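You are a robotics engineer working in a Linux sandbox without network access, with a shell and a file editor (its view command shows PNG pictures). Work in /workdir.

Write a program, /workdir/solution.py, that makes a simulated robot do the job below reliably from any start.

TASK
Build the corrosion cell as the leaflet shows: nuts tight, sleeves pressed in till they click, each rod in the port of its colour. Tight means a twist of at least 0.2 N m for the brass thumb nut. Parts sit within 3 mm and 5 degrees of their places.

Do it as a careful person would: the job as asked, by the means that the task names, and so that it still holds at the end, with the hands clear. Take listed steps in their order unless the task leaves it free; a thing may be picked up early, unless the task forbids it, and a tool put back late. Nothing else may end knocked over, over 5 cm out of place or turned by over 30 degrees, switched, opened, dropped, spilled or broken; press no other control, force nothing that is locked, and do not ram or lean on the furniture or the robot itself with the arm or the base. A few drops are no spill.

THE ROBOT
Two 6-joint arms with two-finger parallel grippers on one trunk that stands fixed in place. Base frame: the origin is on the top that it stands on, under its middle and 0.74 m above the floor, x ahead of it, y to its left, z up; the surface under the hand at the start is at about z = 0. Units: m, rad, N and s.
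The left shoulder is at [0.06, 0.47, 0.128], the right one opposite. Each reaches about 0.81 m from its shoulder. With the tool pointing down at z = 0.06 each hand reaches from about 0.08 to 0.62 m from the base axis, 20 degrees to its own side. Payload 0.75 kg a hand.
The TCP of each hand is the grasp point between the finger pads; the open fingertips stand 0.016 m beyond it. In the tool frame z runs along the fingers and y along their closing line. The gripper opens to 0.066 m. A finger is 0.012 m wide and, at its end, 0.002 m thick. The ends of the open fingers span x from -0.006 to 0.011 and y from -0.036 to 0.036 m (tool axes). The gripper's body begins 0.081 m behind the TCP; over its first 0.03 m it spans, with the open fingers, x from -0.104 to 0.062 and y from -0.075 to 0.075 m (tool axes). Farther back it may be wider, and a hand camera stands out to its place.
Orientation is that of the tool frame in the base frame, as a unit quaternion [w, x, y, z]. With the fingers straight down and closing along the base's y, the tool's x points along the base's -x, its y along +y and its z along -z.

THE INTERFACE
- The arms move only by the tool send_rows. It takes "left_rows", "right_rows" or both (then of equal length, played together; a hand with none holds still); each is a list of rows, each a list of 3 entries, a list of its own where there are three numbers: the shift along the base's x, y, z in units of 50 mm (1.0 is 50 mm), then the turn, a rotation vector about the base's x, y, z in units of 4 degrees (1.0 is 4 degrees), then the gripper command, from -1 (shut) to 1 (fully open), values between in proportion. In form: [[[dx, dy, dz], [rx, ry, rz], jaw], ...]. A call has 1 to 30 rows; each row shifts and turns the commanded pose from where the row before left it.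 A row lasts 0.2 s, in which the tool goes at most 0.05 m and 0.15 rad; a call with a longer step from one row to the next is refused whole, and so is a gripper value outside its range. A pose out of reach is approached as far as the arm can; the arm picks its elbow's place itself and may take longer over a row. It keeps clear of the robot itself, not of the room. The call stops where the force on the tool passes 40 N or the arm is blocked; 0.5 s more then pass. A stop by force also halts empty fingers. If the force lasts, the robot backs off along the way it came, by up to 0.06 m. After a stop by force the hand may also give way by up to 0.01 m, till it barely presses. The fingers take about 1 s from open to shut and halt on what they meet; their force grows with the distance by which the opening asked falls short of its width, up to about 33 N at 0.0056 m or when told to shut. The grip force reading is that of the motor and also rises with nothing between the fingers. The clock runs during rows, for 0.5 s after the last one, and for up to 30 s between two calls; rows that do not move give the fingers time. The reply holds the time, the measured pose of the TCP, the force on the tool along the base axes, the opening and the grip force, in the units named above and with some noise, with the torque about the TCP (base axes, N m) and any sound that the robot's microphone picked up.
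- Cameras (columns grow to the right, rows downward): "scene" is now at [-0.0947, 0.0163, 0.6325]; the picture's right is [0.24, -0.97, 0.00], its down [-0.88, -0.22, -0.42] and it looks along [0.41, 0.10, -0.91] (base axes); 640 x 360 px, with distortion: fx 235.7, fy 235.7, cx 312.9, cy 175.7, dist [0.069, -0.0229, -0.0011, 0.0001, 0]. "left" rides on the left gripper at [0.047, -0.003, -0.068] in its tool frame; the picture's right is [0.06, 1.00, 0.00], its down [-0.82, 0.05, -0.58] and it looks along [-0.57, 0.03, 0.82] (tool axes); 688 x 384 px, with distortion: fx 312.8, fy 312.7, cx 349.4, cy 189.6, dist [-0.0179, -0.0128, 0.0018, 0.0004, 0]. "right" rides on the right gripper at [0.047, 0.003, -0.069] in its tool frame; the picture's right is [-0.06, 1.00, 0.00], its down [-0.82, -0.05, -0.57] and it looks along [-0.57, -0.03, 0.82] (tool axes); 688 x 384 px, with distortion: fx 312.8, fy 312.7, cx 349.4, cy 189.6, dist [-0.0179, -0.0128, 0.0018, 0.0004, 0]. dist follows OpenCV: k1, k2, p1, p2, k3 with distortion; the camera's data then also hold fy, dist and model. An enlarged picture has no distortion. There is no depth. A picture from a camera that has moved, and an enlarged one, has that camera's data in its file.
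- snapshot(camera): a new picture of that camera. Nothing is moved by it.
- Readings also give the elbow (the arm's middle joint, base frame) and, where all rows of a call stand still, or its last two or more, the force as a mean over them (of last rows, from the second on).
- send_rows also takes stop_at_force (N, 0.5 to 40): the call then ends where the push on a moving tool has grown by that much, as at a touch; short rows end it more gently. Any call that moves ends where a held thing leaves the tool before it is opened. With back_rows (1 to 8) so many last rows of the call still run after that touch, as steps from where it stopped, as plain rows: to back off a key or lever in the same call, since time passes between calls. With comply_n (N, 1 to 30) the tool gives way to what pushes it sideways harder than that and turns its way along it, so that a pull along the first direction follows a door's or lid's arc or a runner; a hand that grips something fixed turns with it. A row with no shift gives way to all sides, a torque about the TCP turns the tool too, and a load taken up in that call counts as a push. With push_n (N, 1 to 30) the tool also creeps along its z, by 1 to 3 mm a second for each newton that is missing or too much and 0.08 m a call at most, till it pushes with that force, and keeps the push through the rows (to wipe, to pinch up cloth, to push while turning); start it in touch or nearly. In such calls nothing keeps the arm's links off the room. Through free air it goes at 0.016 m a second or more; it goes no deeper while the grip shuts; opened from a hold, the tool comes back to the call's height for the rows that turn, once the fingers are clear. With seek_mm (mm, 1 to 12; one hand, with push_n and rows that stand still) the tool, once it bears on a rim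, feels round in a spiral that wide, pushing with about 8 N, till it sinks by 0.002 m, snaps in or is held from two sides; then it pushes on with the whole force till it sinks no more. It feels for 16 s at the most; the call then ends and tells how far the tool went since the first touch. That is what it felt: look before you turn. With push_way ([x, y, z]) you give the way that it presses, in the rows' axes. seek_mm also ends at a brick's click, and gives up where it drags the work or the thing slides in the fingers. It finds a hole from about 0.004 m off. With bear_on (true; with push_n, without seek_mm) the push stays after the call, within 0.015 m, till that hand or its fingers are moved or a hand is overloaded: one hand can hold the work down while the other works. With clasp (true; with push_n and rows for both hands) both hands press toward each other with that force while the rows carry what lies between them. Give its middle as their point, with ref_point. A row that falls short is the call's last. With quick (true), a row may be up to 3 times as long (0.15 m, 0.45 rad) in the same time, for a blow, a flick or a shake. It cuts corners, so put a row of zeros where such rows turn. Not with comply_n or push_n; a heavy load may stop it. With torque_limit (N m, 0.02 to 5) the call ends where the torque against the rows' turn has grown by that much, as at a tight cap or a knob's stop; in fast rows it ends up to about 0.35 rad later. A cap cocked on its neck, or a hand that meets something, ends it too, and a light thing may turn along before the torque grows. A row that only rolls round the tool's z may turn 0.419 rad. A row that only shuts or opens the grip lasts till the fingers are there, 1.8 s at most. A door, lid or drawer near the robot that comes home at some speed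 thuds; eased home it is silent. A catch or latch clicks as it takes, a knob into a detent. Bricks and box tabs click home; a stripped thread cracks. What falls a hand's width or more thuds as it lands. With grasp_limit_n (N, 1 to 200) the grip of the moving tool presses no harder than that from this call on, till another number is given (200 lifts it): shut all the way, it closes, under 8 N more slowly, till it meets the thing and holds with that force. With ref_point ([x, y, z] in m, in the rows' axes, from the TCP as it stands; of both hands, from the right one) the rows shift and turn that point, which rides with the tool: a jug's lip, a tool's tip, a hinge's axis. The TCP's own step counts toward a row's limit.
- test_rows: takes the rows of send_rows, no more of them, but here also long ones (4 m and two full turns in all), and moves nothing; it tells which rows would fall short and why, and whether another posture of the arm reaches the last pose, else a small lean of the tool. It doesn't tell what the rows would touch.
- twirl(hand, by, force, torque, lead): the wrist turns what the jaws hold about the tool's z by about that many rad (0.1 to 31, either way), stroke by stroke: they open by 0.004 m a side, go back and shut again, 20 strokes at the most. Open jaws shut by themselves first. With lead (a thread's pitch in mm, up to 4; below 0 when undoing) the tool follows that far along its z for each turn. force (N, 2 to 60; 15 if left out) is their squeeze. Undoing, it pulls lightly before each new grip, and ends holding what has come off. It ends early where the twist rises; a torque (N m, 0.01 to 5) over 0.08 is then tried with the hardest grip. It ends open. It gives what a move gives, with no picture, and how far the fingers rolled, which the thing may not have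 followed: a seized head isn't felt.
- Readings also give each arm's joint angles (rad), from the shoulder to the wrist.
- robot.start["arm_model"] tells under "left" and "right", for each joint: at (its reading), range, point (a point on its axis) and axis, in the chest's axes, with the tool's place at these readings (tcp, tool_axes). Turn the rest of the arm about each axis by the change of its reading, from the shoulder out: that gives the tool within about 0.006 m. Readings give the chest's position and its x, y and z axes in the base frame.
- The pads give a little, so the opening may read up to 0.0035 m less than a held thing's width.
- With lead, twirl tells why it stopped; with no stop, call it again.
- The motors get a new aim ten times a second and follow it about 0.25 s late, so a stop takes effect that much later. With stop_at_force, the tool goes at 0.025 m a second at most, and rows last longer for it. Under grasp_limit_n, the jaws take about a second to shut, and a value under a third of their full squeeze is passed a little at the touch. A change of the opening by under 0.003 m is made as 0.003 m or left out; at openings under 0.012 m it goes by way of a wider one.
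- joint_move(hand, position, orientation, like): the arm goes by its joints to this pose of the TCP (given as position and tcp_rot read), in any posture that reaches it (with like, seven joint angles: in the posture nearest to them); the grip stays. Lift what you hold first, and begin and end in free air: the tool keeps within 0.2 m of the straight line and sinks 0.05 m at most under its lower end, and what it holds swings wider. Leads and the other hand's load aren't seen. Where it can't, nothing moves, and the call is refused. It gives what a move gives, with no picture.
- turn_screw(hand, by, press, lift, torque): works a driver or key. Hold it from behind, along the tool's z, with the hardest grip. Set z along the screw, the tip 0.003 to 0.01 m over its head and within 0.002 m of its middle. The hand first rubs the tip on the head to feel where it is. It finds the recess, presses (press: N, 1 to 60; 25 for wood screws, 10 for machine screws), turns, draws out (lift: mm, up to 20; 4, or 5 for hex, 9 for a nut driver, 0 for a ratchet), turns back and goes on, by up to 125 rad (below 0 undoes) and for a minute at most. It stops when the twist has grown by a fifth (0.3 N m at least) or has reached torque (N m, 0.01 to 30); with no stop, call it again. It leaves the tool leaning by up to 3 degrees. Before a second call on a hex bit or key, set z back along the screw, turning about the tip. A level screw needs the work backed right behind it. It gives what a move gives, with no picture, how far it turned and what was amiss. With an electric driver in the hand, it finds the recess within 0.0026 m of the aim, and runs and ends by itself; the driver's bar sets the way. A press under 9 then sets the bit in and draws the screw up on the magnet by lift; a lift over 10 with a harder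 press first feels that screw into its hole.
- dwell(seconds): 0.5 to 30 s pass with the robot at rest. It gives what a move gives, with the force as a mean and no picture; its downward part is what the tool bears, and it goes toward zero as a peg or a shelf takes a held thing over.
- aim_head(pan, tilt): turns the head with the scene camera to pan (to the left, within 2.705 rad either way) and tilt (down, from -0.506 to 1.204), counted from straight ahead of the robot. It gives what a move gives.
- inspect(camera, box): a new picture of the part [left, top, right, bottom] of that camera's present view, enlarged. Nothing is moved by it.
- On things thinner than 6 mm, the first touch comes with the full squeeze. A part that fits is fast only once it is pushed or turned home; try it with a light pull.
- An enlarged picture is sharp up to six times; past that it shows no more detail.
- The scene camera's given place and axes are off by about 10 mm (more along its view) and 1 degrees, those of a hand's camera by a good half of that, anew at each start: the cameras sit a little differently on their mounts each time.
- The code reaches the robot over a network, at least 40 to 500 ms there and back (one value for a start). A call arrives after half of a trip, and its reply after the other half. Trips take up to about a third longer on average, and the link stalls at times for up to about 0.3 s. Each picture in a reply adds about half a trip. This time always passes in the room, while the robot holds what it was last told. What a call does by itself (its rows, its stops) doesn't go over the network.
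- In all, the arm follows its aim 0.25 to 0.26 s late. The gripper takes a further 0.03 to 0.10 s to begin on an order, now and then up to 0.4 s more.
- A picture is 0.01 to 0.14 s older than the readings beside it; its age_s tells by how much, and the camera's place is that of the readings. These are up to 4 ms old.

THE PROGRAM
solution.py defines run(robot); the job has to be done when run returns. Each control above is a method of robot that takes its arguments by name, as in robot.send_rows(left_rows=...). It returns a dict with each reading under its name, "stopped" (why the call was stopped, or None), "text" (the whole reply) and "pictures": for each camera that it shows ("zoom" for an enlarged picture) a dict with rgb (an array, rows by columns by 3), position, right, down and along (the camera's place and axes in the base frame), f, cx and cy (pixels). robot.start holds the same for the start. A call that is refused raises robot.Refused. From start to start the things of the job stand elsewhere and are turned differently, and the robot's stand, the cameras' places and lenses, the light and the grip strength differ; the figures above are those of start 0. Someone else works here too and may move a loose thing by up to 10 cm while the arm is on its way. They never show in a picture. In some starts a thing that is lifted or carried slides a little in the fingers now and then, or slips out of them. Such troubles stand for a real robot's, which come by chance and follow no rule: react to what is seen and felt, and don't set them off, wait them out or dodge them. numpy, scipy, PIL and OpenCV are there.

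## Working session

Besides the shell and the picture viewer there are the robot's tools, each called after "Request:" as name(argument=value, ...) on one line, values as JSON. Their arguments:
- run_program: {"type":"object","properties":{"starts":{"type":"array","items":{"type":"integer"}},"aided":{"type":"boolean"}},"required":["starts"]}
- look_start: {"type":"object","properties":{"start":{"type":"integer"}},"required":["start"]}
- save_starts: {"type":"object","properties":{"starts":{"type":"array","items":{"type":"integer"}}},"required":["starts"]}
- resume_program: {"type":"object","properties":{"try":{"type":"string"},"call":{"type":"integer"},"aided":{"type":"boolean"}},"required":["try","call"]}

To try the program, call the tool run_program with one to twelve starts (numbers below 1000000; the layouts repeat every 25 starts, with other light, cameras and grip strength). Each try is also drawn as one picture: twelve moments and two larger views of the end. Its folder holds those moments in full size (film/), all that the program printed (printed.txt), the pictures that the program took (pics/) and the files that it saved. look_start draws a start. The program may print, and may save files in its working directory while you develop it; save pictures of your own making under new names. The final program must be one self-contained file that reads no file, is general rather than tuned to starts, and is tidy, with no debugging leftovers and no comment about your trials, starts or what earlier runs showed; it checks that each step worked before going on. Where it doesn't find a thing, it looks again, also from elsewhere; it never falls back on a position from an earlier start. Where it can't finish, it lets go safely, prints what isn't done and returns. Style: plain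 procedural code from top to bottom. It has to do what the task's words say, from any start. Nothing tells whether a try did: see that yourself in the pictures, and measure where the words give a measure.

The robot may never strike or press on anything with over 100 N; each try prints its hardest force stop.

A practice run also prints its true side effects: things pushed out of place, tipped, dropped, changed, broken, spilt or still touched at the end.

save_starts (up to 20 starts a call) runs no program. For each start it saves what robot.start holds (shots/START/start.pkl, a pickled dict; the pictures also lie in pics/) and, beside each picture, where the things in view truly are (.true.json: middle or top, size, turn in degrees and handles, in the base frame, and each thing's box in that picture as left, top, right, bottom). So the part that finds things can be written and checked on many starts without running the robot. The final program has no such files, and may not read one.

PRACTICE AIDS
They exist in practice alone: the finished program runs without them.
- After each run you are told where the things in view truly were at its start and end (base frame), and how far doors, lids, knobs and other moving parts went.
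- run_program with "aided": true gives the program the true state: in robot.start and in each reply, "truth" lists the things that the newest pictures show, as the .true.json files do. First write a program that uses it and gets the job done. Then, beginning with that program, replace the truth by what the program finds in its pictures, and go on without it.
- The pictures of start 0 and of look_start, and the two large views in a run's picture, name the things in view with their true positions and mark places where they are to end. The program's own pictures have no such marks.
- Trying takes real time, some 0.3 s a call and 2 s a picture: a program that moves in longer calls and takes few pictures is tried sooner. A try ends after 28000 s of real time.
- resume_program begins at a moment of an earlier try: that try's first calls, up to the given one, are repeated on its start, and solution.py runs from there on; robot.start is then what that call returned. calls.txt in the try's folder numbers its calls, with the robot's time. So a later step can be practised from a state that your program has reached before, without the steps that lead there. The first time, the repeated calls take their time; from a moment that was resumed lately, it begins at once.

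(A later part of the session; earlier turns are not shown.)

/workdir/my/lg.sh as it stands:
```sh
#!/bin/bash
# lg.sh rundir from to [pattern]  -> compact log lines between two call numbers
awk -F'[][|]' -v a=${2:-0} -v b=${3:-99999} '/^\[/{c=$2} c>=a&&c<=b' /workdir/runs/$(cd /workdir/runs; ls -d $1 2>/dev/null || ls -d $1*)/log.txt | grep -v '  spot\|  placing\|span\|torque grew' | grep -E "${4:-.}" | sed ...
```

```bash
cd /workdir && cat > my/t25.py <<'E'
import re,glob,sys,math,numpy as np
rows=[]
for f in sorted(glob.glob('/workdir/runs/%s_start*/log.txt'%sys.argv[1])):
    on=False;out=[]
    for l in open(f):
        if 'PLAN' in l: on=(' %s right'%sys.argv[2]) in l; pitch=l.split('[')[-1].split(']')[0].split()[-1]; home=False
        if not on: continue
        if 'TROUBLE' in l: on=False
        if '] load' in l: m=re.search(r'tilt (\S+) (\S+) yaw',l); tilt=(float(m[1]),float(m[2]))
        if 'line_up' in l: m=re.search(r'line_up \[(.*?)\]',l); miss=[float(x) for x in m[1].split()]
        if 'dipped to' in l:
            m=re.search(r'to (\S+) of (\S+) \[(.*?)\]',l); e=[float(x) for x in m[3].split()]; ok=float(m[2])-float(m[1])>4.5
            out.append('%s(%.1f,%.1f>%.1f,%.1f t%.1f,%.1f)'%('ok' if ok else 'MISS',*miss,*e[:2],*tilt))
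    print(f.split('start')[1].split('/')[0],*out)
E
python3 my/t25.py 032 sleeve
```

```text
0 MISS(0.2,0.2>0.6,-0.2 t-1.7,-3.4) ok(0.4,-0.3>-0.1,-1.5 t-0.3,-1.1) MISS(-0.1,0.5>0.7,-0.2 t0.0,-0.7) ok(-0.4,-0.2>0.5,-1.5 t-0.1,-1.1) ok(-0.0,-0.2>0.4,-1.1 t-0.3,-0.8) MISS(-0.3,0.5>0.7,-0.8 t-0.4,-0.4) MISS(-0.4,-0.5>0.7,-0.7 t-0.3,-0.8) ok(-0.3,-0.7>0.5,-1.6 t-0.0,-0.5) ok(0.8,-0.2>0.8,-0.7 t-0.3,-0.9)
11 MISS(-0.4,-0.2>-0.4,0.3 t-0.3,-0.3) ok(0.3,0.4>-0.6,-0.9 t-0.3,-1.1) MISS(0.1,0.3>-0.5,-0.3 t0.1,-0.0) MISS(-0.3,0.3>-0.4,-0.2 t-0.3,-0.4) MISS(0.5,0.2>-0.3,-0.2 t-0.3,-0.8) MISS(-0.2,-0.2>0.4,-1.0 t0.0,-0.6) MISS(1.1,0.9>0.3,-1.0 t-0.2,-0.5) ok(-0.5,-0.2>-0.3,-1.8 t-0.0,-0.7)
13
16 ok(-0.2,-0.2>0.0,1.1 t-0.3,-0.2) ok(0.1,-0.3>-0.1,0.3 t-0.4,-0.6) ok(0.2,-0.0>0.2,0.4 t-0.3,-0.2) ok(-0.1,-0.4>-0.3,-0.1 t-0.6,-0.3) ok(0.4,0.2>0.3,0.9 t0.1,0.1) ok(-0.2,0.3>0.6,0.2 t-0.3,-0.2)
18 ok(-0.1,-0.2>0.8,0.0 t-0.3,-0.1) ok(-0.4,-0.2>0.0,0.6 t-0.5,-0.8) MISS(0.0,0.1>0.4,0.9 t-0.2,-0.4) ok(0.6,0.2>0.7,0.0 t0.2,-0.2) MISS(-0.6,0.1>1.1,0.7 t-0.4,-0.2) ok(0.2,0.2>0.3,0.6 t-0.2,-0.3) MISS(0.0,-0.4>1.7,1.7 t-0.7,-0.5) MISS(0.1,-0.1>1.1,1.2 t-0.1,-0.7) ok(-0.1,0.2>1.0,0.0 t-0.0,-0.6)
19 ok(0.2,-0.7>0.5,-1.0 t-0.4,-0.5)
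2 MISS(0.5,-0.4>-0.9,-0.4 t-0.3,-0.2) ok(0.2,-0.6>-0.6,-0.8 t-0.2,-0.7) ok(-0.1,-0.1>-0.8,-1.7 t-0.1,-0.3) MISS(0.1,0.2>-0.5,-1.2 t-0.2,-0.0) ok(-0.5,-0.5>-1.0,-1.7 t-0.1,-0.7) MISS(0.4,0.3>0.4,-0.1 t-0.3,-0.5) MISS(-0.1,0.1>-0.4,-0.9 t-0.1,-0.1) MISS(-0.2,0.2>-1.0,-1.2 t-0.1,-0.5) MISS(-0.3,-0.2>-1.1,-0.3 t-0.6,-0.9) ok(-0.5,-0.3>-1.3,-1.1 t-0.4,-0.5) ok(-0.2,-0.1>-1.0,-1.6 t-0.5,-0.8)
3 ok(0.2,-0.6>-0.3,-0.0 t-0.2,-0.3) ok(-0.0,0.3>0.6,-0.5 t-0.2,-0.7) ok(-0.1,0.2>-0.4,0.3 t-0.1,0.1) ok(-0.0,0.1>0.3,0.2 t0.0,0.0) MISS(0.3,0.1>0.1,0.7 t-0.1,-0.2) MISS(0.1,0.1>0.4,-0.2 t-0.5,-0.7) ok(-0.7,0.3>0.5,-0.3 t-0.3,-0.5)
4 ok(0.0,0.1>0.4,-0.5 t-0.2,-0.6) ok(0.3,0.1>1.4,-0.5 t0.0,-0.3) ok(-0.5,-0.1>0.6,-0.7 t-0.1,-0.8) ok(-0.5,-0.1>1.3,-0.4 t-0.5,-0.8) MISS(-0.1,0.5>1.8,0.3 t-0.2,-0.7) MISS(0.5,0.1>1.4,-0.7 t-0.2,-0.7) MISS(0.1,-0.6>1.0,0.3 t-0.1,-0.3) ok(0.3,-1.1>0.6,-0.4 t-0.1,-0.6)
5 ok(-0.2,0.1>-0.3,-1.5 t-0.2,-0.5) ok(0.0,-0.1>-0.1,-1.3 t-0.0,-0.2) MISS(-0.3,0.2>0.4,-0.0 t-0.0,-0.2) MISS(0.0,-0.1>0.2,-1.5 t-0.1,-0.3) ok(-0.1,-0.0>0.1,-1.9 t-0.6,-0.8) MISS(0.2,0.3>-0.2,-0.5 t-0.1,-0.4) MISS(0.2,-0.2>0.2,-1.6 t-0.2,-0.8) ok(0.0,-0.0>-0.1,-1.4 t-0.2,-0.5) ok(0.2,0.3>-0.8,-1.4 t-0.1,-0.1)
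7 MISS(-0.1,0.1>0.3,1.3 t-0.1,-0.0) ok(-0.1,-0.5>1.1,0.3 t0.2,-0.6) MISS(0.6,0.4>1.8,1.2 t-0.1,-0.2) MISS(-0.4,0.1>1.2,0.8 t-0.1,-0.1) ok(0.5,0.3>0.9,0.3 t-0.2,-0.3) ok(-0.5,0.1>0.9,0.1 t-0.4,-0.4) MISS(0.2,-0.2>0.3,0.2 t-0.6,-0.7)
9 ok(-0.2,-0.5>0.1,0.6 t-0.0,-0.5) ok(-0.0,0.3>0.2,1.5 t-0.3,-0.7) ok(0.1,-0.3>0.2,0.6 t-0.2,-0.6) ok(0.4,0.6>0.3,0.7 t-0.2,-0.3) MISS(0.3,0.7>0.3,0.7 t-0.1,-0.7) ok(-0.3,0.1>0.1,0.5 t-0.2,-0.9)
```

```bash
cd /workdir && W=210 my/lg.sh 032_start5 0 330 'TROUBLE|>|PLAN|searching|measure (nut|stand)|sight.*stand|load nut' | cut -c1-210 | awk '/sight/{if(n++>3)next} {print}' | head -50; for p in "9 70 110" "18 70 110" "16 105 140" "19 160 190"; do set -- $p; echo == $1; W=170 my/lg.sh 032_start$1 $2 $3 'TROUBLE|>|PLAN|searching|measure' | head -7; done
```

```text
26 TROUBLE the stand is not where it was File "solution.py", line 1522, in sight
95 PLAN jar left [0. 0.] 0.6874191432568222
107 measure stand #21 (169.2 23.0 0.1 | 0 0 -15.5) 0.87 T 157 18 z 0..120 -106.0
124 measure stand #23 (169.2 23.4 0 | 0 0 -15.6) 0.90 T 157 18 z 0..120 -106.0
125 PLAN gasket left [310. 0.] 2.125298985810699
139 measure stand #29 (169.6 23.6 -0.1 | -0.1 -0.1 -15.5) 0.69 T 157 18 z 0..120 -106.0
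156 measure stand #31 (168.2 23.9 -0.6 | 0 0 -15.4) 0.61 T 157 18 z 0..120 -106.0
157 PLAN lid left [310. 0.] 0.7987714023853263
159 measure stand #33 (169.2 22.9 -0.7 | 0 0 -15.7) 0.54 T 157 18 z 0..120 -106.0
183 PLAN nut right [20. 0.] 2.026044283688588
186 measure nut #40 (366.5 -410.1 0 | 0 0 0.0) 0.00 
186 TROUBLE the nut is not where it was File "solution.py", line 1218, in locate
199 PLAN nut right [350. 0.] 2.0108311478423726
201 measure nut #42 (318.8 -485.9 0.8 | 0 0 0.0) 0.78 T 304 -491 z 0..15 18.0
205 measure nut #43 (318.7 -486.1 0.7 | 0 0 -0.0) 0.65 T 304 -491 z 0..15 18.0
207 > send_rows F [-3.1, 0.2, -0.6] w 0 | stopped in row 6 (right hand): the held thing left the tool; the commanded pose is now the measured one
207 TROUBLE the right arm was stopped on its way: stopped in row 6 (right hand): the held thing left the tool; the commanded pose is now the measured one File "solution.py", line 686, in play_freely
222 PLAN nut right [320. 0.] 2.020101181121483
224 measure nut #45 (322.3 -487.5 0.8 | 0 0 0.0) 0.77 T 307 -493 z 0..15 22.0
228 measure nut #46 (322.5 -488.1 0.8 | -0.1 -0.1 -0.0) 0.67 T 307 -493 z 0..15 22.0
231 load nut #47 0.77 [ 0.41 -0.02 -0.21 -0.37 0.8 -0. ] (321.6 -486.5 41.2 | 0.4 -0.8 0.1) T 307 -492 z 40..55 22.0
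233 load nut #48 0.79 [-1.37 0.06 2.9 0.35 0.09 -0. ] (234.4 8.3 155.2 | -0.7 -0.3 114.3) T 222 4 z 155..171 141.0
237 load nut #50 0.80 [-0.03 0. 0.07 -0.06 -0.01 0. ] (230.6 5.2 124.9 | 0.1 -0.5 114.3) T 218 1 z 125..141 141.0
245 measure nut #52 (232.1 4.8 110.8 | 0 0 114.5) 0.71 T 219 0 z 111..126 140.0
245 PLAN nut right [40. 5.] 2.7732109028345113
247 measure nut #53 (142.0 -115.8 -0.7 | 0 0.0 0.0) 0.70 T 128 -119 z 0..15 106.0
251 measure nut #54 (141.8 -115.9 -0.6 | 0 0.0 0.0) 0.69 T 128 -119 z 0..15 106.0
254 load nut #55 0.72 [ 0.8 -1.25 -0.16 -0.19 0.7 0. ] (142.6 -116.3 38.6 | 0.7 0.2 -0.1) T 129 -120 z 39..54 106.0
256 load nut #56 0.78 [ 0.05 0. -0.07 0.01 0.12 0. ] (149.1 83.2 160.2 | 0 -0.4 44.5) T 137 79 z 161..176 150.0
260 load nut #58 0.81 [-0.05 0. 0.07 -0.08 -0.09 0. ] (148.6 84.6 120.3 | 0.1 0.1 44.3) T 136 81 z 121..136 150.0
269 measure nut #60 (147.9 83.6 110.3 | 0 0 44.4) 0.69 T 135 79 z 111..126 150.0
269 PLAN nut right [10. 0.] 2.0101737808906304
271 measure nut #61 (469.8 -445.9 1.3 | 0 0 -0.0) 0.76 T 455 -451 z 0..15 -9.0
275 measure nut #62 (469.4 -446.2 1.3 | 0 0 -0.0) 0.72 T 455 -451 z 0..15 -9.0
278 load nut #63 0.79 [ 0.83 -0.18 -0.04 0.23 0.92 -0. ] (467.9 -445.8 41.2 | 1.0 0.4 -0.3) T 454 -451 z 40..55 -11.0
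281 load nut #64 0.83 [-0.03 0.06 0.03 -0.57 -0.03 -0.01] (121.8 -16.8 155.1 | 0.5 -0.5 74.4) T 109 -20 z 155..171 64.0
285 load nut #66 0.85 [ 0.07 -0.01 -0.1 0.09 0.18 -0. ] (119.9 -19.5 124.4 | -0.2 -0.2 74.4) T 107 -23 z 125..140 64.0
295 measure nut #68 (118.9 -19.5 110.3 | 0 0.0 74.4) 0.72 T 106 -23 z 111..126 64.0
== 9
74 PLAN jar left [290. 0.] 0.7195361105004098
76 measure jar #15 (207.5 171.0 0.1 | 0 0 -0.0) 0.10 
76 TROUBLE the jar is not where it was File "solution.py", line 1218, in locate
89 PLAN jar left [320. 0.] 0.721910718863809
91 measure jar #17 (221.5 232.8 -0.6 | 0.4 0 0.0) 0.56 T 214 238 z 0..82 -103.0
95 measure jar #18 (222.3 233.1 0.3 | -0.1 0 0.0) 0.54 T 214 238 z 0..82 -103.0
101 measure stand #21 (192.3 6.2 0.5 | 0 0.1 -174.9) 0.90 T 186 11 z 0..120 96.0
== 18
74 PLAN jar left [310. 0.] 0.6940200418804938
76 measure jar #15 (232.1 189.0 -0.1 | 0 0.0 0.0) 0.19 
76 TROUBLE the jar is not where it was File "solution.py", line 1218, in locate
89 PLAN jar left [340. 0.] 0.6972548594254004
91 measure jar #17 (229.4 259.6 -1.0 | 0 0.0 -0.0) 0.58 T 243 254 z 0..82 -68.0
95 measure jar #18 (229.5 258.7 -0.2 | 0 0.1 -0.0) 0.58 T 243 254 z 0..82 -68.0
101 measure stand #21 (259.7 15.2 -0.4 | -0.1 0 4.7) 0.94 T 268 9 z 0..120 -86.0
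== 16
106 measure stand #21 (356.9 -46.3 -0.4 | 0 0 -5.0) 0.94 T 347 -42 z 0..120 -94.0
107 measure jar #22 (357.7 -46.9 7.9 | 0 0 -5.0) 0.68 T 348 -43 z 9..91 -8.0
107 PLAN gasket left [310. 0.] 2.218952177384694
109 measure gasket #23 (354.4 135.9 -0.5 | 0 0 0.0) 0.91 T 344 140 z 0..11 -92.0
113 measure gasket #24 (353.1 137.7 -0.2 | 0 0 0.0) 0.09 
113 TROUBLE the gasket is not where it was File "solution.py", line 1218, in locate
126 PLAN gasket left [340. 0.] 2.222317360738252
== 19
162 measure lid #37 (296.9 5.7 93.9 | 0.1 0.1 -0.7) 0.98 T 299 -1 z 94..122 -91.0
162 PLAN nut right [ 90. -10.] 2.775902527164522
165 measure nut #38 (178.2 -109.8 0 | 0 0 -0.0) 0.00 T 182 -71 z 0..15 17.0
165 TROUBLE the nut is not where it was File "solution.py", line 1218, in locate
178 PLAN nut right [ 60. -10.] 2.773554643128669
180 measure nut #40 (102.0 -154.0 -1.8 | 0 0 0.0) 0.88 T 103 -157 z 0..15 -64.0
184 measure nut #41 (102.6 -154.1 -1.9 | 0 0 0.0) 0.78 T 103 -157 z 0..15 -64.0
```

```bash
cd /workdir && grep -ho "heard[^/]*" runs/*/log.txt | sort | uniq -c | sort -rn | head; grep -h -B3 "left the tool" runs/01[12]_start4/log.txt | cut -c1-220 | head -20; grep -l "left the tool" runs/*/log.txt; ls runs | sed 's/_start/:/' | tr '\n' ' '
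```

```text
     71 heard: snap
      4 heard: pop
[42|102] measure jar 13 (171.6 174.1 0.1 | tilt -0.1 0.1 yaw -14.0) 0.58 was (171.6 173.9 -0.3 | tilt 0.0 0.0 yaw -14.0)
[42|102] settled (-1.1 -0.1 1.6 | tilt 0.1 -0.2 yaw 0.1)
[43|104] closed 0.0036 32.8 (0.7 0.3 0.3 | tilt 0.2 -0.1 yaw -0.2)
[44|106]    > send_rows {} F [1.1, -2.5, -0.3] w 0.0 | stopped in row 6 (left hand): the held thing left the tool; the commanded pose is now the measured one
--
[40|110] sink [-1.07  1.16 -1.98] [ 2.3 -4.3 -3.3] 0.0036
[40|110] -0.0019778043981030363 33.6
[41|110] load jar 4 0.53 [ 0.7   0.37 -1.19 -0.9  -0.97  0.47] (171.9 177.4 13.0 | tilt -0.7 -0.1 yaw -1.2)
[42|113]    > send_rows {} F [2.6, -2.9, 0.9] w 0.0 | stopped in row 4 (left hand): the held thing left the tool; the commanded pose is now the measured one
runs/011_start4/log.txt
runs/012_start4/log.txt
runs/022_start13/log.txt
runs/028_start1/log.txt
runs/032_start5/log.txt
002:1 003:1 004:1 005:1 006:3 007:3 008:4 008:9 009:13 009:4 010:13 010:4 011:13 011:4 012:4 013:13 014:13 015:13 016:13 017:13 018:1 018:13 018:4 019:13 020:13 021:13 022:13 023:13 024:13 025:13 026:13 027:0 027:11 027:14 027:16 027:2 027:3 027:4 027:5 027:7 027:9 028:1 029:1 030:1 031:1 032:0 032:11 032:13 032:16 032:18 032:19 032:2 032:3 032:4 032:5 032:7 032:9 
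```

```bash
cd /workdir && for s in 0 2 3 4 5 7 9 11 13 16 18 19; do grep -h "\] load " runs/032_start$s/log.txt | python3 -c "
import sys,re
for l in sys.stdin:
    m=re.search(r'^\[(\d+).*load (.*?) #(\d+) (\S+) \[(.*?)\]',l); v=[float(x) for x in m[5].split()]
    if max(map(abs,v[:3]))>2 or max(map(abs,v[3:]))>2.5 or float(m[4])<0.45: print($s,m[1],m[2],'#'+m[3],m[4],*v)
"; done
```

```text
0 475 sleeve #74 0.74 -0.5 -0.0 0.45 0.07 3.19 -0.0
0 479 sleeve #76 0.91 0.58 -0.01 -0.51 -0.06 -3.19 -0.0
0 577 sleeve #99 0.73 0.11 0.26 0.37 0.12 3.03 0.0
0 631 sleeve #110 0.88 -0.04 -0.0 2.09 -0.21 0.05 0.0
0 650 sleeve #113 0.84 0.2 -0.02 5.4 -0.03 0.42 0.0
0 673 sleeve #118 0.72 -0.22 0.7 -0.31 0.23 2.87 -0.0
2 85 jar #17 0.62 -0.25 -0.16 -2.18 0.84 1.03 0.1
2 91 jar #20 0.55 0.42 -0.72 3.24 -1.15 -0.64 -0.3
2 115 gasket #25 0.85 2.33 0.46 -0.1 -0.07 -0.06 -1.44
2 117 gasket #26 0.68 -0.25 -0.24 0.29 -0.15 2.68 0.07
2 175 nut #41 0.84 1.03 -0.05 -1.26 -0.02 2.88 0.0
2 242 nut #55 0.86 0.06 0.08 3.36 -0.65 0.22 0.0
2 267 nut #59 0.82 1.13 -0.04 -1.65 0.3 2.96 -0.01
2 531 sleeve #84 0.95 0.06 -0.01 2.38 -0.15 0.34 -0.0
2 621 sleeve #107 0.72 0.48 0.7 0.43 -0.18 2.89 0.0
2 982 rod #186 0.84 -0.15 -0.23 0.82 0.32 3.48 -0.01
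2 984 rod #187 0.81 0.83 -0.01 -0.8 -0.25 -4.55 -0.01
3 81 jar #16 0.62 -0.24 0.12 2.84 -0.71 -0.47 0.15
3 496 sleeve #79 0.71 -0.59 0.15 0.37 0.29 2.93 0.0
3 590 sleeve #104 0.76 -0.77 -0.05 1.05 -0.11 3.52 0.0
3 640 sleeve #112 0.69 -0.49 -0.53 0.93 -0.15 3.03 0.0
3 682 long rod #121 0.90 0.47 -0.02 2.55 -0.12 -0.09 -0.0
4 89 jar #20 0.50 0.41 0.97 2.87 0.12 -0.16 0.24
4 155 lid #35 0.99 2.71 -0.02 -1.4 0.09 0.16 0.23
5 233 nut #48 0.79 -1.37 0.06 2.9 0.35 0.09 -0.0
5 623 sleeve #106 0.76 -0.65 -0.03 0.71 -0.11 3.29 -0.0
5 647 sleeve #113 0.71 0.59 -0.25 1.0 0.08 3.06 0.0
5 689 sleeve #124 0.71 -0.52 -0.01 0.58 0.19 3.42 -0.0
7 182 nut #41 0.70 0.85 0.14 -1.63 -0.15 -2.8 -0.0
7 301 nut #67 0.73 1.48 0.12 -2.42 0.27 0.7 0.01
7 789 sleeve #119 0.50 -0.69 0.1 0.69 0.45 3.11 0.0
7 1024 rod #176 0.89 -0.56 0.23 -2.38 -0.04 -1.26 -0.0
7 1030 rod #179 0.84 -0.93 -0.19 1.72 -0.7 4.36 0.01
7 1088 rod #184 0.76 -0.15 0.09 0.35 -0.62 2.77 0.01
7 1125 rod #191 0.85 -0.88 -0.07 2.38 0.03 1.17 -0.0
7 1136 rod #192 0.88 0.87 0.16 -2.65 1.38 -0.02 0.03
7 1183 rod #198 0.81 -1.46 0.8 -0.42 0.01 3.58 -0.0
7 1274 rod #209 0.70 0.53 0.16 0.03 0.13 2.99 -0.0
9 255 nut #61 0.80 1.05 -0.07 -1.69 -0.29 3.02 0.01
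11 134 jar #29 0.56 0.58 0.82 2.33 0.34 -0.24 0.4
11 576 sleeve #101 0.74 -0.02 -1.73 0.77 -0.47 2.88 0.0
11 578 sleeve #102 0.90 0.7 -0.03 -0.61 -0.13 -3.22 -0.0
16 86 jar #18 0.58 -0.57 -0.17 2.89 0.32 -0.21 -0.55
16 90 jar #20 0.60 0.29 0.2 -0.76 0.14 2.58 0.24
16 482 sleeve #77 0.93 0.26 0.03 2.14 0.39 0.02 0.0
16 730 rod #142 0.96 2.1 -0.89 -0.48 -0.07 1.7 0.0
18 100 jar #20 0.60 -0.39 0.59 2.53 0.34 -0.72 -0.21
18 604 sleeve #97 0.72 -0.57 -0.14 0.57 -0.73 3.11 -0.01
18 645 sleeve #106 0.75 -0.6 -0.15 0.7 -0.68 3.24 0.0
18 700 sleeve #121 0.70 -0.91 -0.86 1.02 -0.26 3.16 0.01
18 781 rod #140 0.78 -0.62 2.14 -1.19 1.29 -1.49 0.02
19 85 jar #17 0.51 0.1 -0.57 2.19 -0.22 -0.56 -0.04
19 226 nut #51 0.80 -0.52 -0.07 0.71 -0.04 3.31 -0.0
```

```bash
cd /workdir; ls; wc -l src/*; cat build.sh; cat src/a_geometry.py
```

```text
__pycache__
build.sh
my
pics
runs
shots
solution.py
src
start0
  150 src/a_geometry.py
  192 src/b_parts.py
  218 src/c_vision.py
  267 src/d_motion.py
  141 src/e_look.py
  227 src/f_find.py
  254 src/g_handle.py
  131 src/h_survey.py
  227 src/i_steps.py
   81 src/z_main.py
 1888 total
#!/bin/bash
# build.sh dev [extra main]  -> development build;  build.sh final -> final program
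cd /workdir
join() { for f in src/[a-z]_*.py; do sed -e :a -e '/^\n*$/{$d;N;ba' -e '}' "$f"; echo; echo; done | sed -e :a -e '/^\n*$/{$d;N;ba' -e '}'; }
if [ "$1" = final ]; then join | grep -vE '^\s*note\(' > solution.py; else shift; (join; echo; cat my/z_hooks.py "$@") > solution.py; fi
python3 -m py_compile solution.py && echo built $(wc -l < solution.py)
"""Builds the corrosion cell: jar, gasket, lid, thumb nuts, port sleeves and rods.

The scene camera finds the parts roughly. Each hand camera is calibrated against
its own fingers and a large part, and then measures every part and every seat by
fitting a model of its edges. Poses are 4 x 4 matrices in the base frame.
"""
import math

import cv2
import numpy as np
from scipy.optimize import linear_sum_assignment
from scipy.spatial.transform import Rotation

MM = 0.001
DEG = math.pi / 180
UP = np.array([0.0, 0.0, 1.0])


# ---------------------------------------------------------------- poses

def rot_y(a):
    c, s = math.cos(a), math.sin(a)
    return np.array([[c, 0, s], [0, 1, 0], [-s, 0, c]])


def rot_z(a):
    c, s = math.cos(a), math.sin(a)
    return np.array([[c, -s, 0], [s, c, 0], [0, 0, 1]])


def rot_exp(w):
    return cv2.Rodrigues(np.array(w, float))[0]


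def rot_log(R):
    return Rotation.from_matrix(R).as_rotvec()


def pose(p=(0, 0, 0), R=None):
    T = np.eye(4)
    T[:3, 3] = p
    if R is not None:
        T[:3, :3] = R
    return T


def inverse(T):
    return pose(-T[:3, :3].T @ T[:3, 3], T[:3, :3].T)


def apply(T, points):
    return np.asarray(points) @ T[:3, :3].T + T[:3, 3]


def shifted(T, d):
    return pose(T[:3, 3] + d, T[:3, :3])


def raised(T, height):
    return shifted(T, height * UP)


def nudged(T, x):
    """T shifted by x[:3] and turned by x[3:] in its own axes."""
    return T @ pose(x[:3], rot_exp(x[3:6]))


def difference(A, B):
    """The nudge that takes pose A to pose B."""
    D = inverse(A) @ B
    return np.r_[D[:3, 3], rot_log(D[:3, :3])]


def upright(x, y, z=0.0, yaw=0.0):
    return pose((x, y, z), rot_z(yaw))


def yaw_of(T):
    return math.atan2(T[1, 0] - T[0, 1], T[0, 0] + T[1, 1])


def tilt_of(T):
    return math.acos(min(1.0, max(-1.0, T[2, 2])))


def wrap(a):
    return (a + math.pi) % (2 * math.pi) - math.pi


def polar(radius, angle):
    return radius * math.cos(angle), radius * math.sin(angle)


def length(v):
    return float(np.linalg.norm(v))


def apart(A, B):
    """Level distance between two poses."""
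    return length(A[:2, 3] - B[:2, 3])


# ---------------------------------------------------------------- the arms

SHOULDER = {"left": np.array([0.06, 0.47, 0.128]), "right": np.array([0.06, -0.47, 0.128])}
UPPER_ARM = np.array([0.05955, 0.0, 0.3])
FOREARM = 0.3
HAND = 0.1997
JOINT_LOW = np.array([-3.0, -1.78, 0.23, -2.0, 0.25, -3.0])
JOINT_HIGH = np.array([3.0, 1.19, 2.75, 2.0, 2.17, 3.0])
RAIL = [(x, y, -0.078) for x in (-0.029, 0.029) for y in (-0.075, 0.0, 0.075)]
KEEP_OUT = 0.116        # the robot does not bring the gripper's rail nearer than this to the arm's base
CAMERA_MOUNT = {
    side: pose((0.047, -0.0027 * s, -0.0688), rot_z(-3.44 * DEG * s) @ rot_y(-0.6125) @ rot_z(math.pi / 2))
    for side, s in (("left", 1), ("right", -1))}


def forward(side, q):
    R = rot_z(q[0]) @ rot_y(q[1])
    p = SHOULDER[side] + R @ UPPER_ARM
    R = R @ rot_y(q[2])
    p = p + R[:, 2] * FOREARM
    R = R @ rot_z(q[3]) @ rot_y(q[4]) @ rot_z(q[5])
    return pose(p + R[:, 2] * HAND, R)


def backward(side, T):
    """Joint angles for a tool pose, elbow up; None beyond the arm's length."""
    w = T[:3, 3] - T[:3, 2] * HAND - SHOULDER[side]
    upper, crook = length(UPPER_ARM), math.atan2(UPPER_ARM[0], UPPER_ARM[2])
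    c = (w @ w - upper ** 2 - FOREARM ** 2) / (2 * upper * FOREARM)
    if abs(c) > 1:
        return None
    bend = math.acos(c)
    waist = math.atan2(w[1], w[0])
    lean = math.atan2(math.hypot(w[0], w[1]), w[2]) - math.atan2(FOREARM * math.sin(bend), upper + FOREARM * c)
    M = (rot_z(waist) @ rot_y(lean + bend)).T @ T[:3, :3]
    return np.array([waist, lean - crook, bend + crook, math.atan2(M[1, 2], M[0, 2]),
                     math.acos(min(1.0, max(-1.0, M[2, 2]))), math.atan2(M[2, 1], -M[2, 0])])


def tool_axes(heading, pitch=0.0):
    """Fingers down, the camera looking toward heading; with pitch the fingertips lead that way."""
    return rot_z(heading) @ rot_y(math.pi - pitch)


def bearing(side, p):
    return math.atan2(p[1] - SHOULDER[side][1], p[0] - SHOULDER[side][0])
```

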